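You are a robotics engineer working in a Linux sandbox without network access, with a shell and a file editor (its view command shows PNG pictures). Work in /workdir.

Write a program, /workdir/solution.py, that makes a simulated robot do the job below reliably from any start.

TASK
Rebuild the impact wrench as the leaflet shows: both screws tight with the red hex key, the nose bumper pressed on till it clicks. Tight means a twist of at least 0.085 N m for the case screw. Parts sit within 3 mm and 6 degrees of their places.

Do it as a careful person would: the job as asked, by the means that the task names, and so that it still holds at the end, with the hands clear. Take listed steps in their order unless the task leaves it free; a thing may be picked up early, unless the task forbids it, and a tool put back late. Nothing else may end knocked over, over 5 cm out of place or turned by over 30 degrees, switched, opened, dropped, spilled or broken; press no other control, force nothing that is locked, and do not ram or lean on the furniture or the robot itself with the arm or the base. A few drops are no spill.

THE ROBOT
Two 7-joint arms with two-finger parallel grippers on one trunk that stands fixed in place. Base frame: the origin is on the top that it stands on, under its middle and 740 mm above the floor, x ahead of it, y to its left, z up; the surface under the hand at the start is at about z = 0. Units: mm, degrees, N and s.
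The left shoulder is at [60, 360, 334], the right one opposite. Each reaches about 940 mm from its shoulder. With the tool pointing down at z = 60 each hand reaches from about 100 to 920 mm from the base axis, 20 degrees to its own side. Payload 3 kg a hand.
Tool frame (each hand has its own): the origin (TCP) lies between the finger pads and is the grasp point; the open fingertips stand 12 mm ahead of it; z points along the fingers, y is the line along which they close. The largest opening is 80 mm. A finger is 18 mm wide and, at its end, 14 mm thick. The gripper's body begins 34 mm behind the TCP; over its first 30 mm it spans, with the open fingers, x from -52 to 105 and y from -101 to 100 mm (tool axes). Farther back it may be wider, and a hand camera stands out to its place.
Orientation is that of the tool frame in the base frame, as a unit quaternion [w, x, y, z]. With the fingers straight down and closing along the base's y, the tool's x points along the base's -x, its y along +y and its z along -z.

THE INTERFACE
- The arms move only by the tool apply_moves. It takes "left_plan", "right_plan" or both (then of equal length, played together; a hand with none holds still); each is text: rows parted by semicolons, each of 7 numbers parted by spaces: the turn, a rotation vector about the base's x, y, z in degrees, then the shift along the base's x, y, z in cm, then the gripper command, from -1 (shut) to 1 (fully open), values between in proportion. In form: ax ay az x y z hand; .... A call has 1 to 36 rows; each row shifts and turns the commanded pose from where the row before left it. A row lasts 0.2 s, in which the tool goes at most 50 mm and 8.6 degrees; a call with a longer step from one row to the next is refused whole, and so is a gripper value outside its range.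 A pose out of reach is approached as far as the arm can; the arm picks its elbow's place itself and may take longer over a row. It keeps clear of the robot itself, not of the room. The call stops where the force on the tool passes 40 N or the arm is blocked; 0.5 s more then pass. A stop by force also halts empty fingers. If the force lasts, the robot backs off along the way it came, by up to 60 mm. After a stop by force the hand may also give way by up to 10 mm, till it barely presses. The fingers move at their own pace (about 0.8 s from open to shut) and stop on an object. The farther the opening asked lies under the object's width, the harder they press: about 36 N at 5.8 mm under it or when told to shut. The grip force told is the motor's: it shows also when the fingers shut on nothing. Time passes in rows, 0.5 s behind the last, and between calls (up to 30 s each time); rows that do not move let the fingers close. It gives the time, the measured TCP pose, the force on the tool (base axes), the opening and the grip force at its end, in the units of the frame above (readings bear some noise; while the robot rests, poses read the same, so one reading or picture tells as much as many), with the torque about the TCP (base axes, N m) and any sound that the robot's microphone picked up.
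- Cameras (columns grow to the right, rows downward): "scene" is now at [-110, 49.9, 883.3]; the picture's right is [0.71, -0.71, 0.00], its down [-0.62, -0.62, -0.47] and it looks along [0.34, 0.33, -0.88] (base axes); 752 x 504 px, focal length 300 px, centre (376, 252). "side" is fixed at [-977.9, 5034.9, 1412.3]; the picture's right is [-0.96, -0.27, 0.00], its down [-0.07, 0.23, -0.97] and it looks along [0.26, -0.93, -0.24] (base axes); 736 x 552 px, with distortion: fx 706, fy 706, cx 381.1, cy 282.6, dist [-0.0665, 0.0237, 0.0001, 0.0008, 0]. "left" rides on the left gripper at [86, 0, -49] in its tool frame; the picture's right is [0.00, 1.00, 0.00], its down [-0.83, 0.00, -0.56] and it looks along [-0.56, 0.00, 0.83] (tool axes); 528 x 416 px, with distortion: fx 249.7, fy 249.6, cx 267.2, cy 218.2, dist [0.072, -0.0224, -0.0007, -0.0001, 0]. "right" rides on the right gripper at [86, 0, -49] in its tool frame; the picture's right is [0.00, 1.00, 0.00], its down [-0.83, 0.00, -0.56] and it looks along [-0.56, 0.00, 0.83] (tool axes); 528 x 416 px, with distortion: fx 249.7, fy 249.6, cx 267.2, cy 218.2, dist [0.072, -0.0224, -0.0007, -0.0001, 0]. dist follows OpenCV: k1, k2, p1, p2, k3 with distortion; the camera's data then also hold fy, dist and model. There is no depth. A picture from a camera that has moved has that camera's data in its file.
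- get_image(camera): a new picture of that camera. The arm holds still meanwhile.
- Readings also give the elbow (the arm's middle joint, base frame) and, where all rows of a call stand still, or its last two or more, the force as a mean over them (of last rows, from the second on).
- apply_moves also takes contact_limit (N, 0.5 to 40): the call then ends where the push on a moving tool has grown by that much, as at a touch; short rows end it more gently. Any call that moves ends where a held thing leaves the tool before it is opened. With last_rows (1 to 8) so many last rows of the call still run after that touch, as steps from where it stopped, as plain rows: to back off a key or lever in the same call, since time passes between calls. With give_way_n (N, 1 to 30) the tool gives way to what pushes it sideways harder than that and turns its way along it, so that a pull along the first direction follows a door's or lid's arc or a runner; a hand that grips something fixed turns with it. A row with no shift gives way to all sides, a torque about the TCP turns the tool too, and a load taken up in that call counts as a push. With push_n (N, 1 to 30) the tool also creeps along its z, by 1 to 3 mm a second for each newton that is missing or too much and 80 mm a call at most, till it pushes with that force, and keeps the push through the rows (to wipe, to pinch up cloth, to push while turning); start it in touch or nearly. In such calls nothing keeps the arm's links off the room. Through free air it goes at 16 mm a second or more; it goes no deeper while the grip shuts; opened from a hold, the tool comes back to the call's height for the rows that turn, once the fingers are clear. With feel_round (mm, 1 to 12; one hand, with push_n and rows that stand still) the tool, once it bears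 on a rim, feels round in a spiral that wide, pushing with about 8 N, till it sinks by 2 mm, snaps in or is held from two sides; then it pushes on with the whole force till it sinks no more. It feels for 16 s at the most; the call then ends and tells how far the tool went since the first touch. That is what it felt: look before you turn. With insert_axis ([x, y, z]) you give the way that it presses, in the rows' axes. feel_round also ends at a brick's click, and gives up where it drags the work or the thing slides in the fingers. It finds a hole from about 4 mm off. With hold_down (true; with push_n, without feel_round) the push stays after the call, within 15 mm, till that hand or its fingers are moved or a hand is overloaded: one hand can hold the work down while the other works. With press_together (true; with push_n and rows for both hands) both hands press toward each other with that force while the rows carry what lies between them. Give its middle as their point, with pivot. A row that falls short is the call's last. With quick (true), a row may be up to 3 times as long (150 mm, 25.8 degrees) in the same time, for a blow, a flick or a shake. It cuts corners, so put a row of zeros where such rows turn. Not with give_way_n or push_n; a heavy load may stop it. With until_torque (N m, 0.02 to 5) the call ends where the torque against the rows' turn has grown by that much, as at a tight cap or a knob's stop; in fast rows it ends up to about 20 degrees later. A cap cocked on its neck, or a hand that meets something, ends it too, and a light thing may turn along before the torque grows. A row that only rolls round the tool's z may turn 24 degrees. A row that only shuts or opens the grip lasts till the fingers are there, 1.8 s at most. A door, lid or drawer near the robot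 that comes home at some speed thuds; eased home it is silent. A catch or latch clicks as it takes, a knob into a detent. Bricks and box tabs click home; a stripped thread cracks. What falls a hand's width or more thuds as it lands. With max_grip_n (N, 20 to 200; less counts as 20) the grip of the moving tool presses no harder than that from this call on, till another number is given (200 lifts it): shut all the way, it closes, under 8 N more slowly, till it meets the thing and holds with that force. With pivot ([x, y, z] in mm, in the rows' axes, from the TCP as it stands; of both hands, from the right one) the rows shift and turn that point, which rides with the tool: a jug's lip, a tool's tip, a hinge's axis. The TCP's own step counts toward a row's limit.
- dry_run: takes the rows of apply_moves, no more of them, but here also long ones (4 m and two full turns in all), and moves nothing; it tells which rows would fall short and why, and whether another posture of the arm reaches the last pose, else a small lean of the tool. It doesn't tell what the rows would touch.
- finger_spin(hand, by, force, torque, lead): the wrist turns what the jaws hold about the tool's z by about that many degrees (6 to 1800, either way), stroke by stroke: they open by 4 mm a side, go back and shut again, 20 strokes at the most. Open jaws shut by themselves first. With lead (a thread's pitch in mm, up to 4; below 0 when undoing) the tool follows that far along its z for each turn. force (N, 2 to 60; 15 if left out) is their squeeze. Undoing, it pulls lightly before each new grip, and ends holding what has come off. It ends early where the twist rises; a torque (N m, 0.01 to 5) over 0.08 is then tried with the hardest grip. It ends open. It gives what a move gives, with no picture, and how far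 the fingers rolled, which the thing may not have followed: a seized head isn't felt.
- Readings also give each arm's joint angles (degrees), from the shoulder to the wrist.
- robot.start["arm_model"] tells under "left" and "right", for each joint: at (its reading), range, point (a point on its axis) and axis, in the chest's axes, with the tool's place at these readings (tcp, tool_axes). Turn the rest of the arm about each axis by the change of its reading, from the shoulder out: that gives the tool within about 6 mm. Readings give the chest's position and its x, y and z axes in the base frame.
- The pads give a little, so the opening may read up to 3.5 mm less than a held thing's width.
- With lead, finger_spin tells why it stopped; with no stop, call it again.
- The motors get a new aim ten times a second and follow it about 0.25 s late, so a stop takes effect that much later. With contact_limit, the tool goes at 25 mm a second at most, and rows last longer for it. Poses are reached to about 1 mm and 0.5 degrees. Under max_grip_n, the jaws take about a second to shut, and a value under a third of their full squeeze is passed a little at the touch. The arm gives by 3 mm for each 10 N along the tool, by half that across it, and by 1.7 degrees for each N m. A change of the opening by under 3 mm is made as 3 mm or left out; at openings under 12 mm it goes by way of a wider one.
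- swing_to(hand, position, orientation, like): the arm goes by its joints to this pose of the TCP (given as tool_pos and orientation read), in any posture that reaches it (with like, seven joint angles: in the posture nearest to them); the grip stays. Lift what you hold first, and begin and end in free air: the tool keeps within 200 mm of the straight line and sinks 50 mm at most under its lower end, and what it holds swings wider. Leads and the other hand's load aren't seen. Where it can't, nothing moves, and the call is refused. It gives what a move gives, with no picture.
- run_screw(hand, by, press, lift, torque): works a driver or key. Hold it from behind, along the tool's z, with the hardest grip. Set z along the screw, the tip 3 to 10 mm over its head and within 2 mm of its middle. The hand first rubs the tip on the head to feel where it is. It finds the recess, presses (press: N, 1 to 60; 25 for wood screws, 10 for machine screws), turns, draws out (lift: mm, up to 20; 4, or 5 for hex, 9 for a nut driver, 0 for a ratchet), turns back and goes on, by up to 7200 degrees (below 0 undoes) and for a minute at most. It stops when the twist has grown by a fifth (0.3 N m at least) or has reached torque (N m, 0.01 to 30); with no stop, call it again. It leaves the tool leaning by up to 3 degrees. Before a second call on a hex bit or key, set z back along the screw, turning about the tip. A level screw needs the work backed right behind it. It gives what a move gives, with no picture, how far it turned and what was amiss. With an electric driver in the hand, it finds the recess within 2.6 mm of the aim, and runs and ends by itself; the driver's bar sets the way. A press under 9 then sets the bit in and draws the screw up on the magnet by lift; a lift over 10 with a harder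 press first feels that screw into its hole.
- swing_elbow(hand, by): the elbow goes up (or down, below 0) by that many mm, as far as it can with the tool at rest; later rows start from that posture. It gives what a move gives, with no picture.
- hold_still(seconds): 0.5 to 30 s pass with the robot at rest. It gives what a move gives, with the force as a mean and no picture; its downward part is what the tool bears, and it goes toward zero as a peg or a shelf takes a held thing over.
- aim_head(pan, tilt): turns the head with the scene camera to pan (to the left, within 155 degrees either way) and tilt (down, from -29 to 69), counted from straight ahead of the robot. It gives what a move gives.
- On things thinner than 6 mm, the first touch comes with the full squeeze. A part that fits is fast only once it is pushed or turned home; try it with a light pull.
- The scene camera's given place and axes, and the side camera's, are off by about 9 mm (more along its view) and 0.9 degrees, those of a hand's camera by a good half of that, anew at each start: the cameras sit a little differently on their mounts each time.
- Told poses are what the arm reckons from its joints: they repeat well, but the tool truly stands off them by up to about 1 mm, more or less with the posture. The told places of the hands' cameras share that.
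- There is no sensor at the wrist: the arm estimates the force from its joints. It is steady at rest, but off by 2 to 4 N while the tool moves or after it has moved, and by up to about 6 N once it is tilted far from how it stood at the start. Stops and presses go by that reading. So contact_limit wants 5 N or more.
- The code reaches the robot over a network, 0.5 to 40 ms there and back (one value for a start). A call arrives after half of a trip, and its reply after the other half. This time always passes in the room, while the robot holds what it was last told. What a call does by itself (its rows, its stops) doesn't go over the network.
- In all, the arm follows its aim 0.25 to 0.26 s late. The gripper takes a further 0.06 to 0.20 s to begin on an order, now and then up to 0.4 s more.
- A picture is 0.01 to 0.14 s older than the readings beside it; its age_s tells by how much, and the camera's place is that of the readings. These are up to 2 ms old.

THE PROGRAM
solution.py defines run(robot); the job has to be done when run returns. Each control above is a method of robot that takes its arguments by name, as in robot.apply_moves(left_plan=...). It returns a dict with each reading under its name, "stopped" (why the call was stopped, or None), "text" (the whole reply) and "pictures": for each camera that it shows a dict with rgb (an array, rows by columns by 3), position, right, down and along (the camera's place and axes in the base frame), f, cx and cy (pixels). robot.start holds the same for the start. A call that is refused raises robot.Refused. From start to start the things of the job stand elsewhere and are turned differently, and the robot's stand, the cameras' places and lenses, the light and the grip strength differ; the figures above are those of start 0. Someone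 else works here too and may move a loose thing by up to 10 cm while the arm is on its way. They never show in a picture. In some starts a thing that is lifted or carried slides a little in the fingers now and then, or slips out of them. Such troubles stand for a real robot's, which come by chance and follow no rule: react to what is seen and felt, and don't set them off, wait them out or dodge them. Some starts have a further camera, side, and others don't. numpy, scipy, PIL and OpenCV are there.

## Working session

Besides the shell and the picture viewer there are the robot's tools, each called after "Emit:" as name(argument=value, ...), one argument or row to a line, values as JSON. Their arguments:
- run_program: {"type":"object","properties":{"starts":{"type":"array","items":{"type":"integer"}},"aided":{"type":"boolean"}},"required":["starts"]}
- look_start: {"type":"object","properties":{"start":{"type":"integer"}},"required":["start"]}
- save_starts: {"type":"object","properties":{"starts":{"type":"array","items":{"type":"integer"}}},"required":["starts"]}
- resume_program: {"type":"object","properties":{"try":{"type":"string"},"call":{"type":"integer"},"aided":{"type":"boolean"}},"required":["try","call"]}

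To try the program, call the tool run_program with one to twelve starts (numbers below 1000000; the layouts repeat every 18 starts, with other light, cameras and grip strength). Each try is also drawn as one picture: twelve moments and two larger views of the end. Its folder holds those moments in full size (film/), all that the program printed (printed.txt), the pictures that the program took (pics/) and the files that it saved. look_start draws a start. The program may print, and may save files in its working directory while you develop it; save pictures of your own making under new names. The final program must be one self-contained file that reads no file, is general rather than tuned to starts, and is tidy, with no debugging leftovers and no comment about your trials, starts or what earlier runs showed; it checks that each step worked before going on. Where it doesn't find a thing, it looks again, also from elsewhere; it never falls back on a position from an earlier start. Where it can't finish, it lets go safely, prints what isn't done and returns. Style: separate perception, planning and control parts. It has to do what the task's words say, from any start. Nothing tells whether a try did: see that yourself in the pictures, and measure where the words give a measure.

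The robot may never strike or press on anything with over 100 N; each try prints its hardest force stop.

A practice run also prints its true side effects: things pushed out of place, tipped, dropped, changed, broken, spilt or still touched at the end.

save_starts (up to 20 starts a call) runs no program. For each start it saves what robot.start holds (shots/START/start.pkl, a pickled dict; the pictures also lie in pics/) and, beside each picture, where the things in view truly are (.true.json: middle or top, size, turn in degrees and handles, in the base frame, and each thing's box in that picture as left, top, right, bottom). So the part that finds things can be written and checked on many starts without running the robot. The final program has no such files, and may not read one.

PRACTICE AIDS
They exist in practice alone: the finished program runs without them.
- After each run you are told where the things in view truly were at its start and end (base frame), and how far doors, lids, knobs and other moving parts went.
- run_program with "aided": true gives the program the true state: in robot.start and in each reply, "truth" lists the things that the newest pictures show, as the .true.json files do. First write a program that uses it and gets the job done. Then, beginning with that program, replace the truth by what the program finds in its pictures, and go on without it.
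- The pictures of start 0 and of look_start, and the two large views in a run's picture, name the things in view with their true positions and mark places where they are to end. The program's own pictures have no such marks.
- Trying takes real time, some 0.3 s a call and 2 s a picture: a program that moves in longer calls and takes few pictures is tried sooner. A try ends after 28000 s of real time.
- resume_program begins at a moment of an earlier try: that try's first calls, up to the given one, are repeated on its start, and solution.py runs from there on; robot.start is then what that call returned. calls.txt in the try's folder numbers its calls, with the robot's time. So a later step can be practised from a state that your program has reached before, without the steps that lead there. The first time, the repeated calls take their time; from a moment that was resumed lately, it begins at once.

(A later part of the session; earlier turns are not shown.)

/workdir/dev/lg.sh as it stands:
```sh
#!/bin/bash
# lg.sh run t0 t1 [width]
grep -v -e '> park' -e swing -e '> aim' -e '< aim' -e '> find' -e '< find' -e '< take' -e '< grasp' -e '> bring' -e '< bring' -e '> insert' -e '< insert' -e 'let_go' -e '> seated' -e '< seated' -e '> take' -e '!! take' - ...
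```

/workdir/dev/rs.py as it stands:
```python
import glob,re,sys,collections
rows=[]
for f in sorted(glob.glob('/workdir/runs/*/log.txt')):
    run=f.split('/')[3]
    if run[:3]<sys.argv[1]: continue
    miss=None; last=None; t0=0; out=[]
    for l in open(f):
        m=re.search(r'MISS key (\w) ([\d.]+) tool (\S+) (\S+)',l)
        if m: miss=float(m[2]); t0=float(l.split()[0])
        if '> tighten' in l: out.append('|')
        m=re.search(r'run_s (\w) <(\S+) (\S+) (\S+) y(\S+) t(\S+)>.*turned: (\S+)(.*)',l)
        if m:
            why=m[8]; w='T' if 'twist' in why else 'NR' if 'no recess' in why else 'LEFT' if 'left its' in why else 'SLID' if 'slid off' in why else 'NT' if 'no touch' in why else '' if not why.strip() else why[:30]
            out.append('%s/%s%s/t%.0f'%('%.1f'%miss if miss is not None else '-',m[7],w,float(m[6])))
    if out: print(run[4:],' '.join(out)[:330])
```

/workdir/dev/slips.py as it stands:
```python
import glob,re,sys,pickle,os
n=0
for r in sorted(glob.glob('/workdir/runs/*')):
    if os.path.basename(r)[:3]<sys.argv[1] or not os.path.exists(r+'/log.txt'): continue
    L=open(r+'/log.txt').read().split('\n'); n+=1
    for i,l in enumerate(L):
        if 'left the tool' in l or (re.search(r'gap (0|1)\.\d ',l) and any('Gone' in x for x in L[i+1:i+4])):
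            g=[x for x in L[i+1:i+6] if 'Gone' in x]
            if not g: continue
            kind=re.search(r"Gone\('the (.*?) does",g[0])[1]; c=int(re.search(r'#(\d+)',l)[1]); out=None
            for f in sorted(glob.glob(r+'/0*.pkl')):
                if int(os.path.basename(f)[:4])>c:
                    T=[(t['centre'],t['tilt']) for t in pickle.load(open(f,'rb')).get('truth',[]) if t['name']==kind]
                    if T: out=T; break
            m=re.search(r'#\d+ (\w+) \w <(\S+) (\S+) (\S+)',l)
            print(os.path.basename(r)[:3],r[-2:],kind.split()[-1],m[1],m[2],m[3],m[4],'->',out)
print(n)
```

Emit:
run_program(
  starts=[130,131,132,133,134],
)

```text
start 130: the program ran to its end; ended at 1062 s after 594 calls; force stops 0; side effects: none; picture: runs/054_start130/film.png
truly, at the start (base frame, mm): planet gear middle [342.0, -67.0, 5.0], turned -78.0 degrees; planet gear middle [375.0, 253.0, 5.0], turned -38.0 degrees; ring gear spindle middle [180.0, 171.0, 34.0], turned 32.0 degrees; spring seat middle [395.0, 355.0, 6.0], turned 111.0 degrees; hammer spring middle [207.0, 336.0, 11.0], turned 138.0 degrees; striking hammer middle [295.0, 260.0, 13.0], turned -58.0 degrees; square drive anvil middle [457.0, 284.0, 25.0], turned 91.0 degrees; thrust washer middle [290.0, -25.0, 14.0], turned -90.0 degrees; hammer case middle [404.0, -173.0, 46.0], turned -146.0 degrees; case screw middle [225.0, -85.0, 40.0], turned -90.0 degrees; case screw middle [225.0, -135.0, 40.0], turned -90.0 degrees; nose bumper middle [416.0, -25.0, 6.0], turned -149.0 degrees; leaflet middle [609.0, 131.0, 133.0], turned -89.0 degrees; red hex key middle [225.0, -210.0, 62.0], turned 0.0 degrees
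truly, at the end (base frame, mm): planet gear middle [278.0, 112.0, 75.0], turned -108.0 degrees; planet gear middle [298.0, 100.0, 75.0], turned -7.0 degrees; ring gear spindle middle [285.0, 100.0, 104.0], turned -73.0 degrees; spring seat middle [285.0, 101.0, 92.0], turned -129.0 degrees; hammer spring middle [285.0, 102.0, 100.0], turned 38.0 degrees; striking hammer middle [285.0, 100.0, 125.0], turned -89.0 degrees; square drive anvil middle [285.0, 101.0, 155.0], turned 91.0 degrees; thrust washer middle [284.0, 101.0, 140.0], turned -150.0 degrees; hammer case middle [284.0, 100.0, 116.0], turned -90.0 degrees; case screw middle [285.0, 141.0, 100.0], turned 113.0 degrees; case screw middle [285.0, 59.0, 100.0], turned 69.0 degrees; nose bumper middle [284.0, 100.0, 154.0], turned -134.0 degrees; red hex key middle [227.0, -210.0, 62.0], turned 0.0 degrees; leaflet middle [609.0, 131.0, 133.0], turned -89.0 degrees

start 131: the program ran to its end; ended at 1283 s after 763 calls; force stops 0; side effects: none; picture: runs/054_start131/film.png
truly, at the start (base frame, mm): planet gear middle [347.0, -264.0, 5.0], turned -118.0 degrees; planet gear middle [230.0, 17.0, 5.0], turned -164.0 degrees; planet gear middle [322.0, 64.0, 5.0], turned -132.0 degrees; ring gear spindle middle [387.0, 24.0, 34.0], turned 171.0 degrees; spring seat middle [164.0, -22.0, 6.0], turned -73.0 degrees; hammer spring middle [171.0, 251.0, 11.0], turned 80.0 degrees; striking hammer middle [179.0, 139.0, 13.0], turned -146.0 degrees; square drive anvil middle [411.0, 97.0, 25.0], turned 143.0 degrees; thrust washer middle [290.0, -225.0, 14.0], turned -90.0 degrees; hammer case middle [419.0, -265.0, 46.0], turned 82.0 degrees; nose bumper middle [100.0, -226.0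, 6.0], turned 10.0 degrees; red hex key middle [225.0, -410.0, 62.0], turned 0.0 degrees; leaflet middle [657.0, -159.0, 133.0], turned -96.0 degrees
truly, at the end (base frame, mm): ring gear spindle middle [284.0, -100.0, 104.0], turned 97.0 degrees; spring seat middle [284.0, -100.0, 92.0], turned 4.0 degrees; hammer spring middle [284.0, -100.0, 100.0], turned 95.0 degrees; striking hammer middle [284.0, -100.0, 125.0], turned -90.0 degrees; square drive anvil middle [285.0, -100.0, 155.0], turned 91.0 degrees; thrust washer middle [285.0, -100.0, 140.0], turned -164.0 degrees; hammer case middle [285.0, -100.0, 116.0], turned 90.0 degrees; case screw middle [285.0, -59.0, 100.0], turned -69.0 degrees; case screw middle [285.0, -141.0, 100.0], turned 104.0 degrees; nose bumper middle [285.0, -100.0, 154.0], turned 30.0 degrees; red hex key middle [226.0, -410.0, 62.0], turned 0.0 degrees
t1158 #668 Trouble could not bring the red hex key to its place

start 132: the program ran to its end; ended at 1354 s after 708 calls; force stops 0; side effects: none; picture: runs/054_start132/film.png
truly, at the start (base frame, mm): planet gear middle [169.0, -58.0, 5.0], turned -123.0 degrees; planet gear middle [261.0, 234.0, 5.0], turned -21.0 degrees; planet gear middle [367.0, -90.0, 5.0], turned -95.0 degrees; ring gear spindle middle [112.0, -11.0, 34.0], turned -176.0 degrees; spring seat middle [277.0, 176.0, 6.0], turned -145.0 degrees; hammer spring middle [137.0, 122.0, 11.0], turned -83.0 degrees; striking hammer middle [433.0, 150.0, 13.0], turned -147.0 degrees; square drive anvil middle [239.0, 376.0, 25.0], turned -111.0 degrees; thrust washer middle [290.0, -125.0, 14.0], turned -90.0 degrees; hammer case middle [79.0, -158.0, 46.0], turned -163.0 degrees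; case screw middle [225.0, -185.0, 40.0], turned -90.0 degrees; case screw middle [225.0, -235.0, 40.0], turned -90.0 degrees; nose bumper middle [391.0, -225.0, 6.0], turned 94.0 degrees; leaflet middle [624.0, -55.0, 133.0], turned -87.0 degrees; red hex key middle [225.0, -310.0, 62.0], turned 0.0 degrees
truly, at the end (base frame, mm): planet gear middle [278.0, 12.0, 75.0], turned 163.0 degrees; planet gear middle [278.0, -11.0, 75.0], turned -36.0 degrees; planet gear middle [298.0, 0.0, 75.0], turned -20.0 degrees; ring gear spindle middle [285.0, 0.0, 104.0], turned 174.0 degrees; spring seat middle [285.0, 0.0, 92.0], turned 96.0 degrees; hammer spring middle [285.0, 0.0, 100.0], turned -143.0 degrees; striking hammer middle [285.0, 1.0, 125.0], turned -89.0 degrees; square drive anvil middle [285.0, 0.0, 155.0], turned -90.0 degrees; thrust washer middle [285.0, 0.0, 140.0], turned 31.0 degrees; hammer case middle [285.0, -1.0, 116.0], turned -90.0 degrees; case screw middle [285.0, 41.0, 100.0], turned -161.0 degrees; case screw middle [285.0, -41.0, 100.0], turned 82.0 degrees; nose bumper middle [285.0, -1.0, 154.0], turned 4.0 degrees; red hex key middle [224.0, -310.0, 62.0], turned -1.0 degrees; leaflet middle [624.0, -55.0, 133.0], turned -87.0 degrees
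t162 #106 Gone the planet gear does not stay where it is meant to be
t167 #111 Gone the planet gear does not stay where it is meant to be

start 133: the program ran to its end; ended at 1803 s after 826 calls; force stops 0; side effects: none; picture: runs/054_start133/film.png
truly, at the start (base frame, mm): planet gear middle [332.0, 85.0, 5.0], turned -131.0 degrees; planet gear middle [296.0, 196.0, 5.0], turned -128.0 degrees; planet gear middle [212.0, 237.0, 5.0], turned -139.0 degrees; ring gear spindle middle [165.0, -89.0, 34.0], turned -102.0 degrees; spring seat middle [120.0, 70.0, 6.0], turned -105.0 degrees; hammer spring middle [533.0, 204.0, 11.0], turned 138.0 degrees; striking hammer middle [89.0, 198.0, 13.0], turned 148.0 degrees; square drive anvil middle [413.0, 236.0, 25.0], turned -128.0 degrees; thrust washer middle [290.0, -125.0, 14.0], turned -90.0 degrees; hammer case middle [429.0, -130.0, 46.0], turned -117.0 degrees; case screw middle [225.0, -185.0, 40.0], turned -90.0 degrees; case screw middle [225.0, -235.0, 40.0], turned -90.0 degrees; nose bumper middle [340.0, -304.0, 6.0], turned -8.0 degrees; red hex key middle [225.0, -310.0, 62.0], turned 0.0 degrees; leaflet middle [644.0, -57.0, 133.0], turned -88.0 degrees
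truly, at the end (base frame, mm): planet gear middle [298.0, 0.0, 75.0], turned -41.0 degrees; planet gear middle [278.0, 12.0, 75.0], turned -52.0 degrees; planet gear middle [278.0, -11.0, 75.0], turned 177.0 degrees; ring gear spindle middle [285.0, 0.0, 104.0], turned -71.0 degrees; spring seat middle [286.0, 1.0, 92.0], turned -60.0 degrees; striking hammer middle [285.0, 0.0, 125.0], turned 90.0 degrees; square drive anvil middle [285.0, 0.0, 155.0], turned -90.0 degrees; thrust washer middle [285.0, 0.0, 140.0], turned -120.0 degrees; hammer case middle [285.0, 0.0, 116.0], turned -90.0 degrees; case screw middle [285.0, 41.0, 100.0], turned -164.0 degrees; case screw middle [285.0, -41.0, 100.0], turned -45.0 degrees; nose bumper middle [285.0, 0.0, 154.0], turned -68.0 degrees; red hex key middle [225.0, -310.0, 62.0], turned 0.0 degrees; leaflet middle [644.0, -57.0, 133.0], turned -88.0 degrees
t1245 #604 Trouble a screw does not come tight

start 134: the program ran to its end; ended at 1279 s after 674 calls; force stops 0; side effects: none; picture: runs/054_start134/film.png
truly, at the start (base frame, mm): planet gear middle [176.0, 59.0, 5.0], turned 53.0 degrees; planet gear middle [495.0, 120.0, 5.0], turned 45.0 degrees; planet gear middle [476.0, 302.0, 5.0], turned -18.0 degrees; ring gear spindle middle [186.0, 226.0, 34.0], turned -31.0 degrees; spring seat middle [264.0, 419.0, 6.0], turned 125.0 degrees; hammer spring middle [204.0, 333.0, 11.0], turned -144.0 degrees; striking hammer middle [379.0, 12.0, 13.0], turned -32.0 degrees; square drive anvil middle [185.0, 137.0, 25.0], turned 66.0 degrees; thrust washer middle [290.0, -25.0, 14.0], turned -90.0 degrees; hammer case middle [408.0, -295.0, 46.0], turned -101.0 degrees; case screw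 middle [225.0, -85.0, 40.0], turned -90.0 degrees; nose bumper middle [387.0, -74.0, 6.0], turned -161.0 degrees; leaflet middle [653.0, -22.0, 133.0], turned -98.0 degrees
truly, at the end (base frame, mm): planet gear middle [298.0, 100.0, 75.0], turned 173.0 degrees; planet gear middle [278.0, 112.0, 75.0], turned 135.0 degrees; planet gear middle [278.0, 88.0, 75.0], turned -18.0 degrees; ring gear spindle middle [284.0, 100.0, 104.0], turned -32.0 degrees; spring seat middle [285.0, 99.0, 92.0], turned 55.0 degrees; hammer spring middle [285.0, 99.0, 100.0], turned 136.0 degrees; striking hammer middle [285.0, 100.0, 125.0], turned 90.0 degrees; square drive anvil middle [285.0, 99.0, 155.0], turned 91.0 degrees; thrust washer middle [285.0, 100.0, 140.0], turned -58.0 degrees; hammer case middle [285.0, 100.0, 116.0], turned -90.0 degrees; case screw middle [285.0, 141.0, 100.0], turned -49.0 degrees; case screw middle [285.0, 59.0, 100.0], turned 70.0 degrees; nose bumper middle [285.0, 100.0, 154.0], turned 169.0 degrees; red hex key middle [225.0, -208.0, 62.0], turned 1.0 degrees
```

```bash
cd /workdir; python3 dev/rs.py 054; python3 dev/slips.py 054; for r in runs/054_*; do echo $r; cat $r/printed.txt; done; ls runs/054_start130 | grep -v pkl
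```

```text
start130 | -/352.0/t0 -/481.0/t0 -/384.0T/t0 -/0.0T/t0 | -/481.0/t0 -/291.0/t0 -/287.0T/t1 -/5.0T/t1
start131 | -/351.0/t4 -/301.0/t3 -/111.0/t3 -/53.0T/t3 -/0.0T/t0 | -/0.0NR/t1 -/778.0/t1 -/777.0/t2 -/20.0T/t1 -/5.0T/t1
start132 | -/442.0/t2 -/210.0/t1 -/0.0NR/t1 -/539.0T/t2 -/0.0T/t1 | -/573.0/t0 -/31.0/t0 -/0.0SLID/t1 -/371.0/t1 -/101.0/t1 -/171.0T/t0 -/5.0T/t2
start133 | -/291.0/t2 -/714.0/t1 -/601.0T/t1 -/5.0T/t1 | -/0.0NR/t2 -/0.0NR/t1 -/0.0NR/t1 -/0.0NR/t2 -/41.0/t1 -/0.0SLID/t1 -/0.0NR/t1 | -/381.0/t2 -/121.0/t2 -/0.0NR/t1 -/382.0/t0 -/0.0NR/t2 -/376.0T/t3 -/5.0T/t3
start134 | -/0.0NR/t1 -/654.0/t2 -/431.0/t1 -/714.0/t2 -/36.0T/t1 -/5.0T/t1 | -/0.0NR/t2 -/574.0/t1 -/684.0/t1 -/292.0T/t1 -/5.0T/t2
5
runs/054_start130
runs/054_start131
t1158 #668 Trouble could not bring the red hex key to its place
runs/054_start132
t162 #106 Gone the planet gear does not stay where it is meant to be
t167 #111 Gone the planet gear does not stay where it is meant to be
runs/054_start133
t1245 #604 Trouble a screw does not come tight
runs/054_start134
calls.txt
film
film.png
log.txt
pics
printed.txt
solution.py
```

View /workdir/runs/054_start133/film.png

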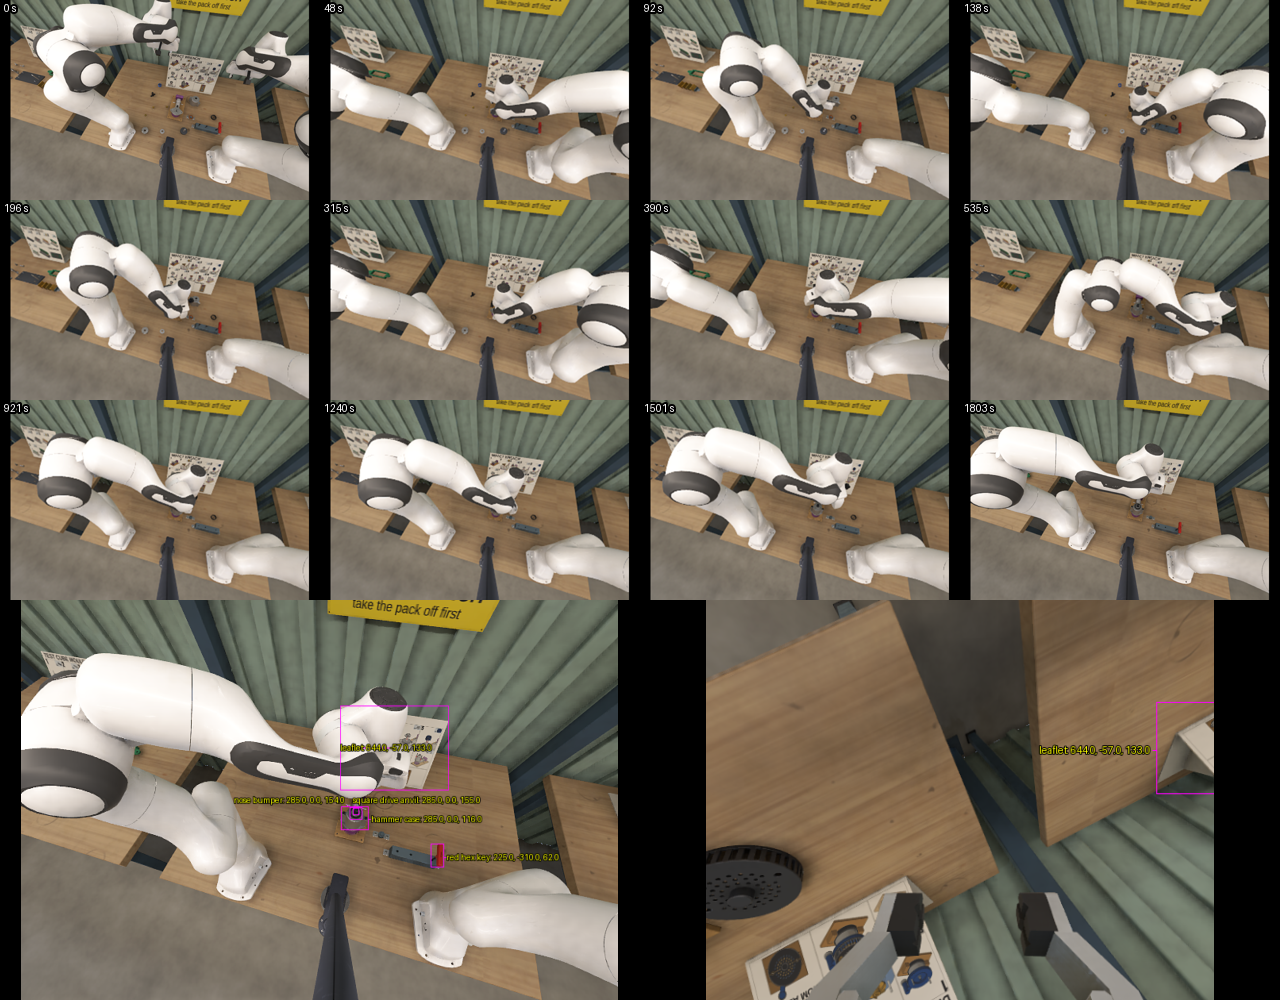

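```bash
cd /workdir && bash dev/lg.sh 054_start131 1120 1215 190 | head -120
```

```text
1122 #630 l <224.3 -284.8 114.4 y-149.7 t1.3> F [-2.1 -1.5 3 ] gap 14.6 {cl: 6} 
1123 #631 l <224.3 -284.6 113.2 y-149.7 t1.3> F [0.3 -2.8 -1.7] gap 22.6 
1124 #632 l <223.9 -284.4 128.2 y-149.7 t1.3> F [-0.8 -0.9 -0.5] gap 22.6 
1125 #634 l <224.2 -284.3 155.8 y-149.7 t1.3> F [-0.1 -1.2 -0.3] gap 22.6 
1125 M red hex key m0.57 [3 4.6 0 0 0 -0.2] 
1125 > grasp key<226.4 -281 4 y30.3 t0> Reach(left <229.6 -279.2 115.1 y-149.7 t8> hover72 c63 q[69 27 5 103 8 48 -82.])
1128 #637 l <238.3 -274 186.7 y-149.8 t8> F [-0.3 0.2 0.3] gap 30.7 
1128 M red hex key m0.63 [0.5 0.5 0 0 0 -0.1] 
1129 #639 l <235.8 -275.7 161.7 y-149.8 t8.1> F [0.1 -0.2 -0.2] gap 30.7 
1129 M red hex key m0.56 [0.3 0 0 0 0 0.1] 
1132 #642 l <230.3 -278.6 114.2 y-149.8 t8.1> F [-0.5 -1.7 -0.5] gap 30.7 {cl: 8} 
1133 #643 l <230.4 -278.9 114.2 y-149.8 t8.1> F [0.7 -1.1 0.3] gap 14.9 
1135 #644 l <229.8 -278.5 161 y-149.8 t8> F [-1.9 0.3 -1.3] gap 14.9 
1136 #646 l <229.7 -278.2 229.8 y-149.8 t8> F [0 0.6 -0.6] gap 14.9 
1136 > put left seat<224.3 -408.9 4 y-0.3 t0>
1136 WAY 3 [-15 56 75 -60 -76 40 -8.]
1136 LEVEL 8 3 dq76
1136 #647 dry left hand would fall short: row 6, 7, 8, 16, 17, 18 (row 6: the arm is stretched; short by 30 mm and 1 degrees; another posture of the arm reaches the last pose)
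1141 #651 dry left hand would fall short: row 3 (row 3: the arm would meet the other arm; short by 21 mm and 0 degrees; no clear posture reaches the last pose from here; it does with the too
1143 WAY 4 [-177 -149 -198 0 18 -5 -3.]
1143 LEVEL None 4 dq198
1158 WAY 2 [-34 -55 -47 29 -15 -7 20.]
1158 LEVEL None 2 dq55
1158 WAY 2 [-34 -55 -47 29 -15 -7 20.]
1158 LEVEL None 2 dq55
1158 WAY 2 [-34 -55 -47 29 -15 -7 20.]
1158 LEVEL None 2 dq55
1158 !! bring Trouble('could not bring the red hex key to its place')
1158 !! insert Trouble('could not bring the red hex key to its place')
1158 !! put Trouble('could not bring the red hex key to its place')
1158 !! return_key Trouble('could not bring the red hex key to its place')
1158 > put left seat<224.3 -283.9 4 y30.3 t0>
1158 WAY 2 [138 46 104 88 23 -42 40.]
1158 LEVEL None 2 dq138
1170 grip m0.66 [-3.6 -0.2 2.4 -0.1 -4.1 0.5] 
1170 M fixture m0.69 [0.6 -1 -0.9 0 0 0.4] <224.9 -409.9 -0.9 y0.3 t0>
1172 #676 l <229.8 -281.4 164.5 y-149.2 t3.8> F [-1 -0.8 -0.4] gap 14.9 
1172 grip m0.69 [0.1 0 0 -0.1 0.1 0.3] 
1172 M fixture m0.69 [0.3 -1 -0.9 0 0 0.3] <224.6 -410 -0.9 y0.3 t0>
1172 #678 l <229.8 -281.3 161.9 y-148.7 t4.2> F [-0.1 -1.3 0.2] gap 14.9 
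1175 #679 l <229.9 -281.7 156.6 y-148.6 t4.1> F [1.1 -1.4 1.1] gap 14.9 {cl: 6} T
1176 #680 l <229.9 -282.1 156.6 y-148.7 t4.1> F [0.3 -1.6 6.8] gap 14.9 {push: 7} 
1176 grip m0.69 [0.5 -0.1 -0.4 0.1 0.4 0.2] 
1183 #682 l <226.4 -280.8 114.4 y-148.6 t5.8> F [-0.3 0.7 1.7] gap 14.9 {push: 10, feel: 3} went: [-3.7, 1.3, -42.2] | : it sank and bears again, or is held from two sides
1184 #683 l <226.4 -280.8 114.3 y-148.6 t5.8> F [-0.5 0.6 1 ] gap 22.9 
1185 #684 l <226.4 -280.8 129.6 y-148.6 t5.8> F [-2.1 0.5 -1.4] gap 22.9 
1186 #686 l <226.2 -281 155.2 y-148.6 t5.8> F [-0.9 -2 -1 ] gap 22.9 
1186 M red hex key m0.64 [-0.4 6 0 0 0 0.8] 
1186 > return_key
1186 > grasp key<221.9 -282.8 4 y31.5 t0> Reach(left <225.6 -280.5 115.8 y-148.5 t14> hover72 c63 q[42 31 32 105 -3 45 -76.])
1190 M red hex key m0.49 [-1.8 0.2 0 0 0 -0.2] 
1195 #691 l <240.6 -271.8 185.7 y-148.4 t13.9> F [1 -1.5 -1.9] gap 31 
1195 M red hex key m0.61 [2.1 0.1 0 0 0 0.1] 
1196 #693 l <235.5 -274.3 161.9 y-148.4 t13.9> F [0.6 -0.7 -0.3] gap 31 
1196 M red hex key m0.59 [-0.1 0.2 0 0 0 0.1] 
1198 #696 l <225.8 -280.1 115.7 y-148.4 t14.4> F [0.5 -1.6 0.4] gap 31 {cl: 8} 
1200 #697 l <225.9 -280.3 115.7 y-148.4 t14.3> F [0.3 -1.8 -0.1] gap 14.6 
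1201 #698 l <225.2 -279.6 162.9 y-148.4 t14.4> F [0.7 -2.2 -2.2] gap 14.6 
1203 #700 l <225.2 -279.3 232.1 y-148.4 t14.4> F [-0.6 -0.8 -1.6] gap 14.6 
1203 > put left seat<224.3 -408.9 4 y-0.3 t0>
1203 WAY 1 [20 38 0 -66 -15 34 -26.]
1203 LEVEL 5 1 dq66
1205 #702 l <228.3 -408.3 211.5 y179.5 t14> F [-0.2 -0.9 -0.7] gap 14.6 
1205 WAY 1 [0 1 2 -3 -2 2 0.]
1206 grip m0.64 [0 -0.1 0.7 -1.5 0.3 -1 ] 
1206 M fixture m0.67 [1.5 -0.7 -0.5 0 0 0.7] <225.8 -409.6 -0.5 y0.7 t0>
1208 #706 l <230.1 -409 162.8 y179.6 t14.8> F [-1.8 -0.2 -1.2] gap 14.6 
1208 grip m0.67 [0.3 -0.1 0.7 -1.4 0.3 -0.9] 
1208 M fixture m0.62 [1.3 -0.6 -0.5 0 0 0.9] <225.6 -409.6 -0.5 y0.9 t0>
1209 #708 l <229.2 -409.8 162.6 y179.5 t14.8> F [-0.5 -0.7 -1.8] gap 14.6 
1210 #709 l <229.6 -409 161.1 y179.9 t14.7> F [-2.4 -2.3 0.1] gap 14.6 
```

```bash
cd /workdir && bash dev/lg.sh 054_start132 140 200 190 | head -120; grep -c "left the tool" runs/054_*/log.txt
```

```text
140 #91 l <278.4 11.4 98.6 y-60.4 t0.4> F [0.3 -0.4 -0.3] gap 24.3 
141 #93 l <278.2 11 136.8 y-60.4 t0.3> F [-0.3 0.7 0.3] gap 24.3 
141 M planet gear m0.61 [0.4 -1.1 0.2 0 0 0 ] 
141 > fit planet gear seat<-6.8 -11.7 0 y0 t0>
141 > grasp gear<261.7 233.2 0 y0 t0> Reach(right <261.7 233.2 13.5 y75 t0> hover118 c47 q[72 28 0 110 0 41 -4.])
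158 #101 r <261.8 233.1 131.5 y74.9 t0.2> F [-1.5 0.7 0 ] gap 32.7 
158 M planet gear m0.76 [-0.6 -0.4 0 0 0 0 ] 
160 #103 r <261.3 233.1 53.3 y75 t0.5> F [-0.7 -1 -0.1] gap 32.7 
160 M planet gear m0.08 [-1.5 3.4 0 0 0 0 ] 
160 STOCK + gear<266.9 290.7 0 y0 t0> 
162 #106 r <261 232.5 133 y74.9 t0.5> F [-1.5 0.3 -0.7] gap 32.7 
163 #108 r <261 232.4 142 y74.9 t0.5> F [-0.9 0.1 -0.8] gap 32.7 
163 > search <261.1 232.8 0 y0 t0>
163 > fit planet gear seat<-6.8 -11.7 0 y0 t0>
163 > grasp gear<266.9 290.7 0 y0 t0> Reach(right <266.9 290.7 13.5 y75 t0> hover118 c36 q[54 39 22 95 -18 49 8.])
167 #110 r <267.1 290.5 132.1 y75 t0.1> F [0.1 -0.6 0.8] gap 32.7 
167 M planet gear m0.37 [5 5.7 0 0 0 0 ] 
167 STOCK + gear<271.2 311.3 0 y0 t0> 
168 #113 r <266.9 290.4 142 y75 t0.1> F [-1.2 0.2 -0.3] gap 32.7 
168 > search <266.9 290.7 0 y0 t0>
168 > fit planet gear seat<-6.8 -11.7 0 y0 t0>
168 > grasp gear<271.2 311.3 0 y0 t0> Reach(right <271.2 311.3 13.5 y75 t0> hover118 c40 q[50 45 28 88 -24 53 11.])
171 #115 r <271.4 311.5 132.3 y75 t0.1> F [-1.3 -1 0 ] gap 32.7 
171 M planet gear m0.76 [0 -0.1 0 0 0 0 ] 
173 #117 r <270.7 311.4 53.4 y75 t0.1> F [-2 -0.7 1.2] gap 32.7 
173 M planet gear m0.52 [-0.9 -0.1 0 0 0 0 ] 
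175 #120 r <269.5 310.9 13.2 y75 t0.1> F [-0.8 -0.6 0.7] gap 32.7 {cl: 8} 
176 #121 r <269.5 310.9 13.2 y75 t0.1> F [-0.8 -0.4 0.7] gap 16.3 
177 #122 r <269.5 310.4 18.3 y75 t0.1> F [-0.8 -0.1 0.5] gap 16.3 
179 #124 r <269 309.8 133.1 y75 t0.1> F [-0.9 0.7 -1.1] gap 16.3 
179 WAY 2 [-8 -41 -12 65 21 -30 -11.]
179 LEVEL 6 2 dq65
182 #126 r <278.3 -12.9 117.2 y60.3 t0.1> F [-1.7 0.4 0.6] gap 16.3 
182 WAY 2 [16 0 -15 0 2 0 -2.]
185 grip m0.49 [0 0 0.1 0 0 0 ] 
185 M fixture m0.73 [-0.7 -0.6 0.1 0 0 0.5] <284 -0.6 70.1 y0.6 t0>
186 #131 r <278 -12.4 100.1 y60.2 t0.1> F [-1 -0.3 0.1] gap 16.3 
186 grip m0.49 [0 0 0 0 0 -0.] 
186 M fixture m0.73 [-0.2 -0.3 0 0 0 0.3] <284.5 -0.4 70 y0.5 t0>
187 #133 r <277.8 -12.4 97.9 y60.2 t0.4> F [-1 0.1 0.1] gap 16.3 
188 #134 r <278 -12.8 95.4 y60.2 t0.4> F [-1.4 -0.2 -0.6] gap 16.3 {cl: 6} T
189 #135 r <276.9 -13.5 90.7 y60.2 t0.5> F [-1.8 -2.6 2.4] gap 16.3 {push: 7} 
189 grip m0.50 [0 0.1 0.1 0 0 0 ] 
198 #137 r <276.9 -13.7 84 y60.3 t0.2> F [-0.3 -1 0.9] gap 16.3 {push: 10, feel: 3} went: [-0.3, -0.1, -0.3] | : it sank and bears again, or is held from two sides
199 #138 r <276.9 -13.7 83.9 y60.3 t0.2> F [-0.9 -0.8 0.7] gap 24.3 
runs/054_start130/log.txt:0
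runs/054_start131/log.txt:0
runs/054_start132/log.txt:0
runs/054_start133/log.txt:0
runs/054_start134/log.txt:0
```

```bash
cd /workdir && awk '$1>=1095 && $1<=1171' runs/054_start131/log.txt | cut -c1-330 | grep -v "measure\|grip m" | head -90
```

```text
1103.6    #609 run_s l <287.7 -143.1 242.9 y-76.1 t1.4> F [ 0.1 -1.2  1. ] gap 14.6 {'by': 4000, 'press': 10, 'lift': 5, 'torque': 0.15}  turned: 5.0 | stopped: the twist has grown
1104.8    #610 apply l <287.5 -143.1 252.9 y-76.2 t1.3> F [-1.5  0.1 -2.1] gap 14.6   
1104.8    > draw_out left seat<284.6 -140.5 141.0 y90.1 t0.0>
1105.5      #611 apply l <287.5 -142.9 257.9 y-76.2 t1.3> F [-1.7 -0.1 -0.5] gap 14.6   
1106.4      #613 apply l <287.2 -142.7 282.8 y-76.2 t1.4> F [-1.6 -2.6 -2.3] gap 14.6   
1107.5      #616 apply l <287.0 -142.7 308.3 y-76.2 t1.2> F [-0.7 -1.8 -2.2] gap 14.6   
1108.5      #619 apply l <287.2 -142.6 333.5 y-76.1 t1.2> F [-1.8 -2.2 -1.3] gap 14.6   
1108.5      REGRIP m0.73 [-0.2 -0.1  0.2 -0.1 -0.   0. ] 
1108.5  > return_key
1108.5    > put left seat<224.3 -283.9 4.0 y30.0 t0.0>
1108.5      > insert left seat<224.3 -283.9 4.0 y30.0 t0.0>
1108.5        > bring left seat<224.3 -283.9 4.0 y30.0 t0.0>
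1108.5          WAY 1 [ 26.  25. -15. -17.  -1. -11. -63.]
1108.5          LEVEL 5 1 dq63
1111.8          #622 apply l <224.7 -283.2 211.9 y-149.9 t1.3> F [0.7 2.  0.2] gap 14.6   
1111.8          WAY 2 [ 21.  -2. -24.  -0.  14.  -1.  -9.]
1112.7          #623 swing l <225.4 -283.4 261.5 y-150.0 t1.2> F [-1.9 -0.9 -2.3] gap 14.6  dq0 
1114.0          #624 swing l <224.5 -283.5 212.2 y-150.1 t1.3> F [ 0.2 -1.1  1. ] gap 14.6  dq2 
1114.0        < bring <224.3 -283.9 4.0 y30.0 t0.0>
1114.0        > aim left <224.3 -283.9 4.0 y30.0 t0.0> [shape <224.3 -408.9 -0.0 y-0.0 t0.0>]
1114.0        < aim <224.7 -284.6 115.1 y-149.9 t1.2>
1115.9        #627 apply l <224.0 -284.9 162.5 y-150.1 t1.2> F [0.1 0.3 0.3] gap 14.6   
1115.9        > aim left <224.3 -283.9 4.0 y30.0 t0.0> [shape <224.3 -408.9 -0.0 y-0.0 t0.0>]
1115.9        < aim <224.2 -284.5 115.1 y-149.9 t1.2>
1116.8        #629 apply l <223.9 -285.1 159.7 y-150.1 t1.3> F [ 0.7 -0.3  0.5] gap 14.6   
1122.7        #630 apply l <224.3 -284.8 114.4 y-149.7 t1.3> F [-2.1 -1.5  3. ] gap 14.6 {'contact_limit': 6}  
1122.7      < insert <223.4 -285.6 4.0 y30.5 t0.0>
1122.7      > let_go left <223.4 -285.6 4.0 y30.5 t0.0>
1123.8        #631 apply l <224.3 -284.6 113.2 y-149.7 t1.3> F [ 0.3 -2.8 -1.7] gap 22.6   
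1124.8        #632 apply l <223.9 -284.4 128.2 y-149.7 t1.3> F [-0.8 -0.9 -0.5] gap 22.6   
1125.7        #634 apply l <224.2 -284.3 155.8 y-149.7 t1.3> F [-0.1 -1.2 -0.3] gap 22.6   
1125.7      < let_go key<223.4 -285.6 4.0 y30.5 t0.0>
1125.7      > find left key<223.4 -285.6 4.0 y30.5 t0.0>
1125.7      < find True
1125.7    > take key<226.4 -281.0 4.0 y30.3 t0.0> seat<224.3 -408.9 4.0 y-0.3 t0.0>
1125.7      > grasp key<226.4 -281.0 4.0 y30.3 t0.0> Reach(left <229.6 -279.2 115.1 y-149.7 t8.0> hover72 c63 q[ 69.  27.   5. 103.   8.  48. -82.])
1127.4        #636 swing l <238.1 -273.9 186.5 y-149.9 t8.0> F [ 0.3 -1.   0.4] gap 22.6  dq3 
1128.5        #637 apply l <238.3 -274.0 186.7 y-149.8 t8.0> F [-0.3  0.2  0.3] gap 30.7   
1128.5        > find left key<226.4 -281.0 4.0 y30.3 t0.0>
1128.5        < find True
1129.6        #639 apply l <235.8 -275.7 161.7 y-149.8 t8.1> F [ 0.1 -0.2 -0.2] gap 30.7   
1129.6        > find left key<226.9 -280.5 4.0 y30.2 t0.0>
1129.6        < find True
1132.2        #642 apply l <230.3 -278.6 114.2 y-149.8 t8.1> F [-0.5 -1.7 -0.5] gap 30.7 {'contact_limit': 8}  
1133.5        #643 apply l <230.4 -278.9 114.2 y-149.8 t8.1> F [ 0.7 -1.1  0.3] gap 14.9   
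1135.0        #644 apply l <229.8 -278.5 161.0 y-149.8 t8.0> F [-1.9  0.3 -1.3] gap 14.9   
1136.4        #646 apply l <229.7 -278.2 229.8 y-149.8 t8.0> F [ 0.   0.6 -0.6] gap 14.9   
1136.4      < grasp True
1136.4    < take left
1136.4    > put left seat<224.3 -408.9 4.0 y-0.3 t0.0>
1136.4      > insert left seat<224.3 -408.9 4.0 y-0.3 t0.0>
1136.4        > bring left seat<224.3 -408.9 4.0 y-0.3 t0.0>
1136.4          WAY 3 [-15.  56.  75. -60. -76.  40.  -8.]
1136.4          LEVEL 8 3 dq76
1136.4          #647 dry left hand would fall short: row 6, 7, 8, 16, 17, 18 (row 6: the arm is stretched; short by 30.0 mm and 1.0 degrees; another posture of the arm reaches the last pose)
1138.6          #648 swing l <343.7 -375.6 395.7 y-152.0 t28.0> F [-1.  -1.5 -0.5] gap 14.9  dq0 
1140.2          #649 swing l <271.6 -384.2 287.1 y170.9 t3.0> F [ 0.1 -2.2 -0.9] gap 14.9  dq3 
1141.6          #650 swing l <227.0 -408.4 210.7 y179.8 t7.9> F [-0.8  0.2  1.7] gap 14.9  dq5 
1141.6          #651 dry left hand would fall short: row 3 (row 3: the arm would meet the other arm; short by 21.0 mm and 0.0 degrees; no clear posture reaches the last pose from here; it does with the tool turned by [-15.0, 0.0, 2.0] degrees about the base axes)
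1143.1          #652 swing r <127.8 -901.2 411.1 y-17.3 t20.6> F [ 0.7  1.  -2.3] gap 22.9  dq1 
1143.1          WAY 4 [-177. -149. -198.    0.   18.   -5.   -3.]
1143.1          LEVEL None 4 dq198
1148.2          #653 swing l <446.3 -224.8 516.1 y-162.9 t19.9> F [-1.   0.  -1.3] gap 14.9  dq2 
1149.9          #654 swing l <423.7 91.4 792.8 y-132.6 t35.4> F [-1.6 -0.9 -2. ] gap 14.9  dq1 
1152.9          #655 swing l <363.7 626.1 929.9 y-68.9 t48.4> F [-3.4 -1.2 -0.9] gap 14.9  dq11 
1155.3          #656 swing l <-144.8 582.8 1064.3 y-12.3 t72.5> F [-0.8 -1.  -2.8] gap 14.9  dq17 
1155.3          #657 swing_to REFUSED swing_to was refused: it found no way there; nothing moved
1157.5          #658 swing l <-254.4 290.7 1064.9 y36.1 t73.6> F [ 1.5 -0.9 -1.9] gap 14.9  dq2 
1157.5          #659 swing_to REFUSED swing_to was refused: it found no way there; nothing moved
1158.5          #660 swing l <-238.4 129.1 1041.9 y68.7 t71.8> F [ 1.6 -2.2 -2.8] gap 14.9  dq2 
1158.5          #661 swing_to REFUSED swing_to was refused: it found no way there; nothing moved
1158.5          WAY 2 [-34. -55. -47.  29. -15.  -7.  20.]
1158.5          LEVEL None 2 dq55
1158.5          #662 swing_to REFUSED swing_to was refused: it found no way there; nothing moved
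1158.5          #663 swing_to REFUSED swing_to was refused: it found no way there; nothing moved
1158.5          WAY 2 [-34. -55. -47.  29. -15.  -7.  20.]
1158.5          LEVEL None 2 dq55
1158.5          #664 swing_to REFUSED swing_to was refused: it found no way there; nothing moved
1158.5          #665 swing_to REFUSED swing_to was refused: it found no way there; nothing moved
1158.5          #666 swing_to REFUSED swing_to was refused: it found no way there; nothing moved
1158.5          WAY 2 [-34. -55. -47.  29. -15.  -7.  20.]
1158.5          LEVEL None 2 dq55
1158.5          #667 swing_to REFUSED swing_to was refused: it found no way there; nothing moved
1158.5          #668 swing_to REFUSED swing_to was refused: it found no way there; nothing moved
1158.5          !! bring Trouble('could not bring the red hex key to its place')
1158.5        !! insert Trouble('could not bring the red hex key to its place')
1158.5      !! put Trouble('could not bring the red hex key to its place')
1158.5    !! return_key Trouble('could not bring the red hex key to its place')
1158.5  > put left seat<224.3 -283.9 4.0 y30.3 t0.0>
1158.5    > insert left seat<224.3 -283.9 4.0 y30.3 t0.0>
```

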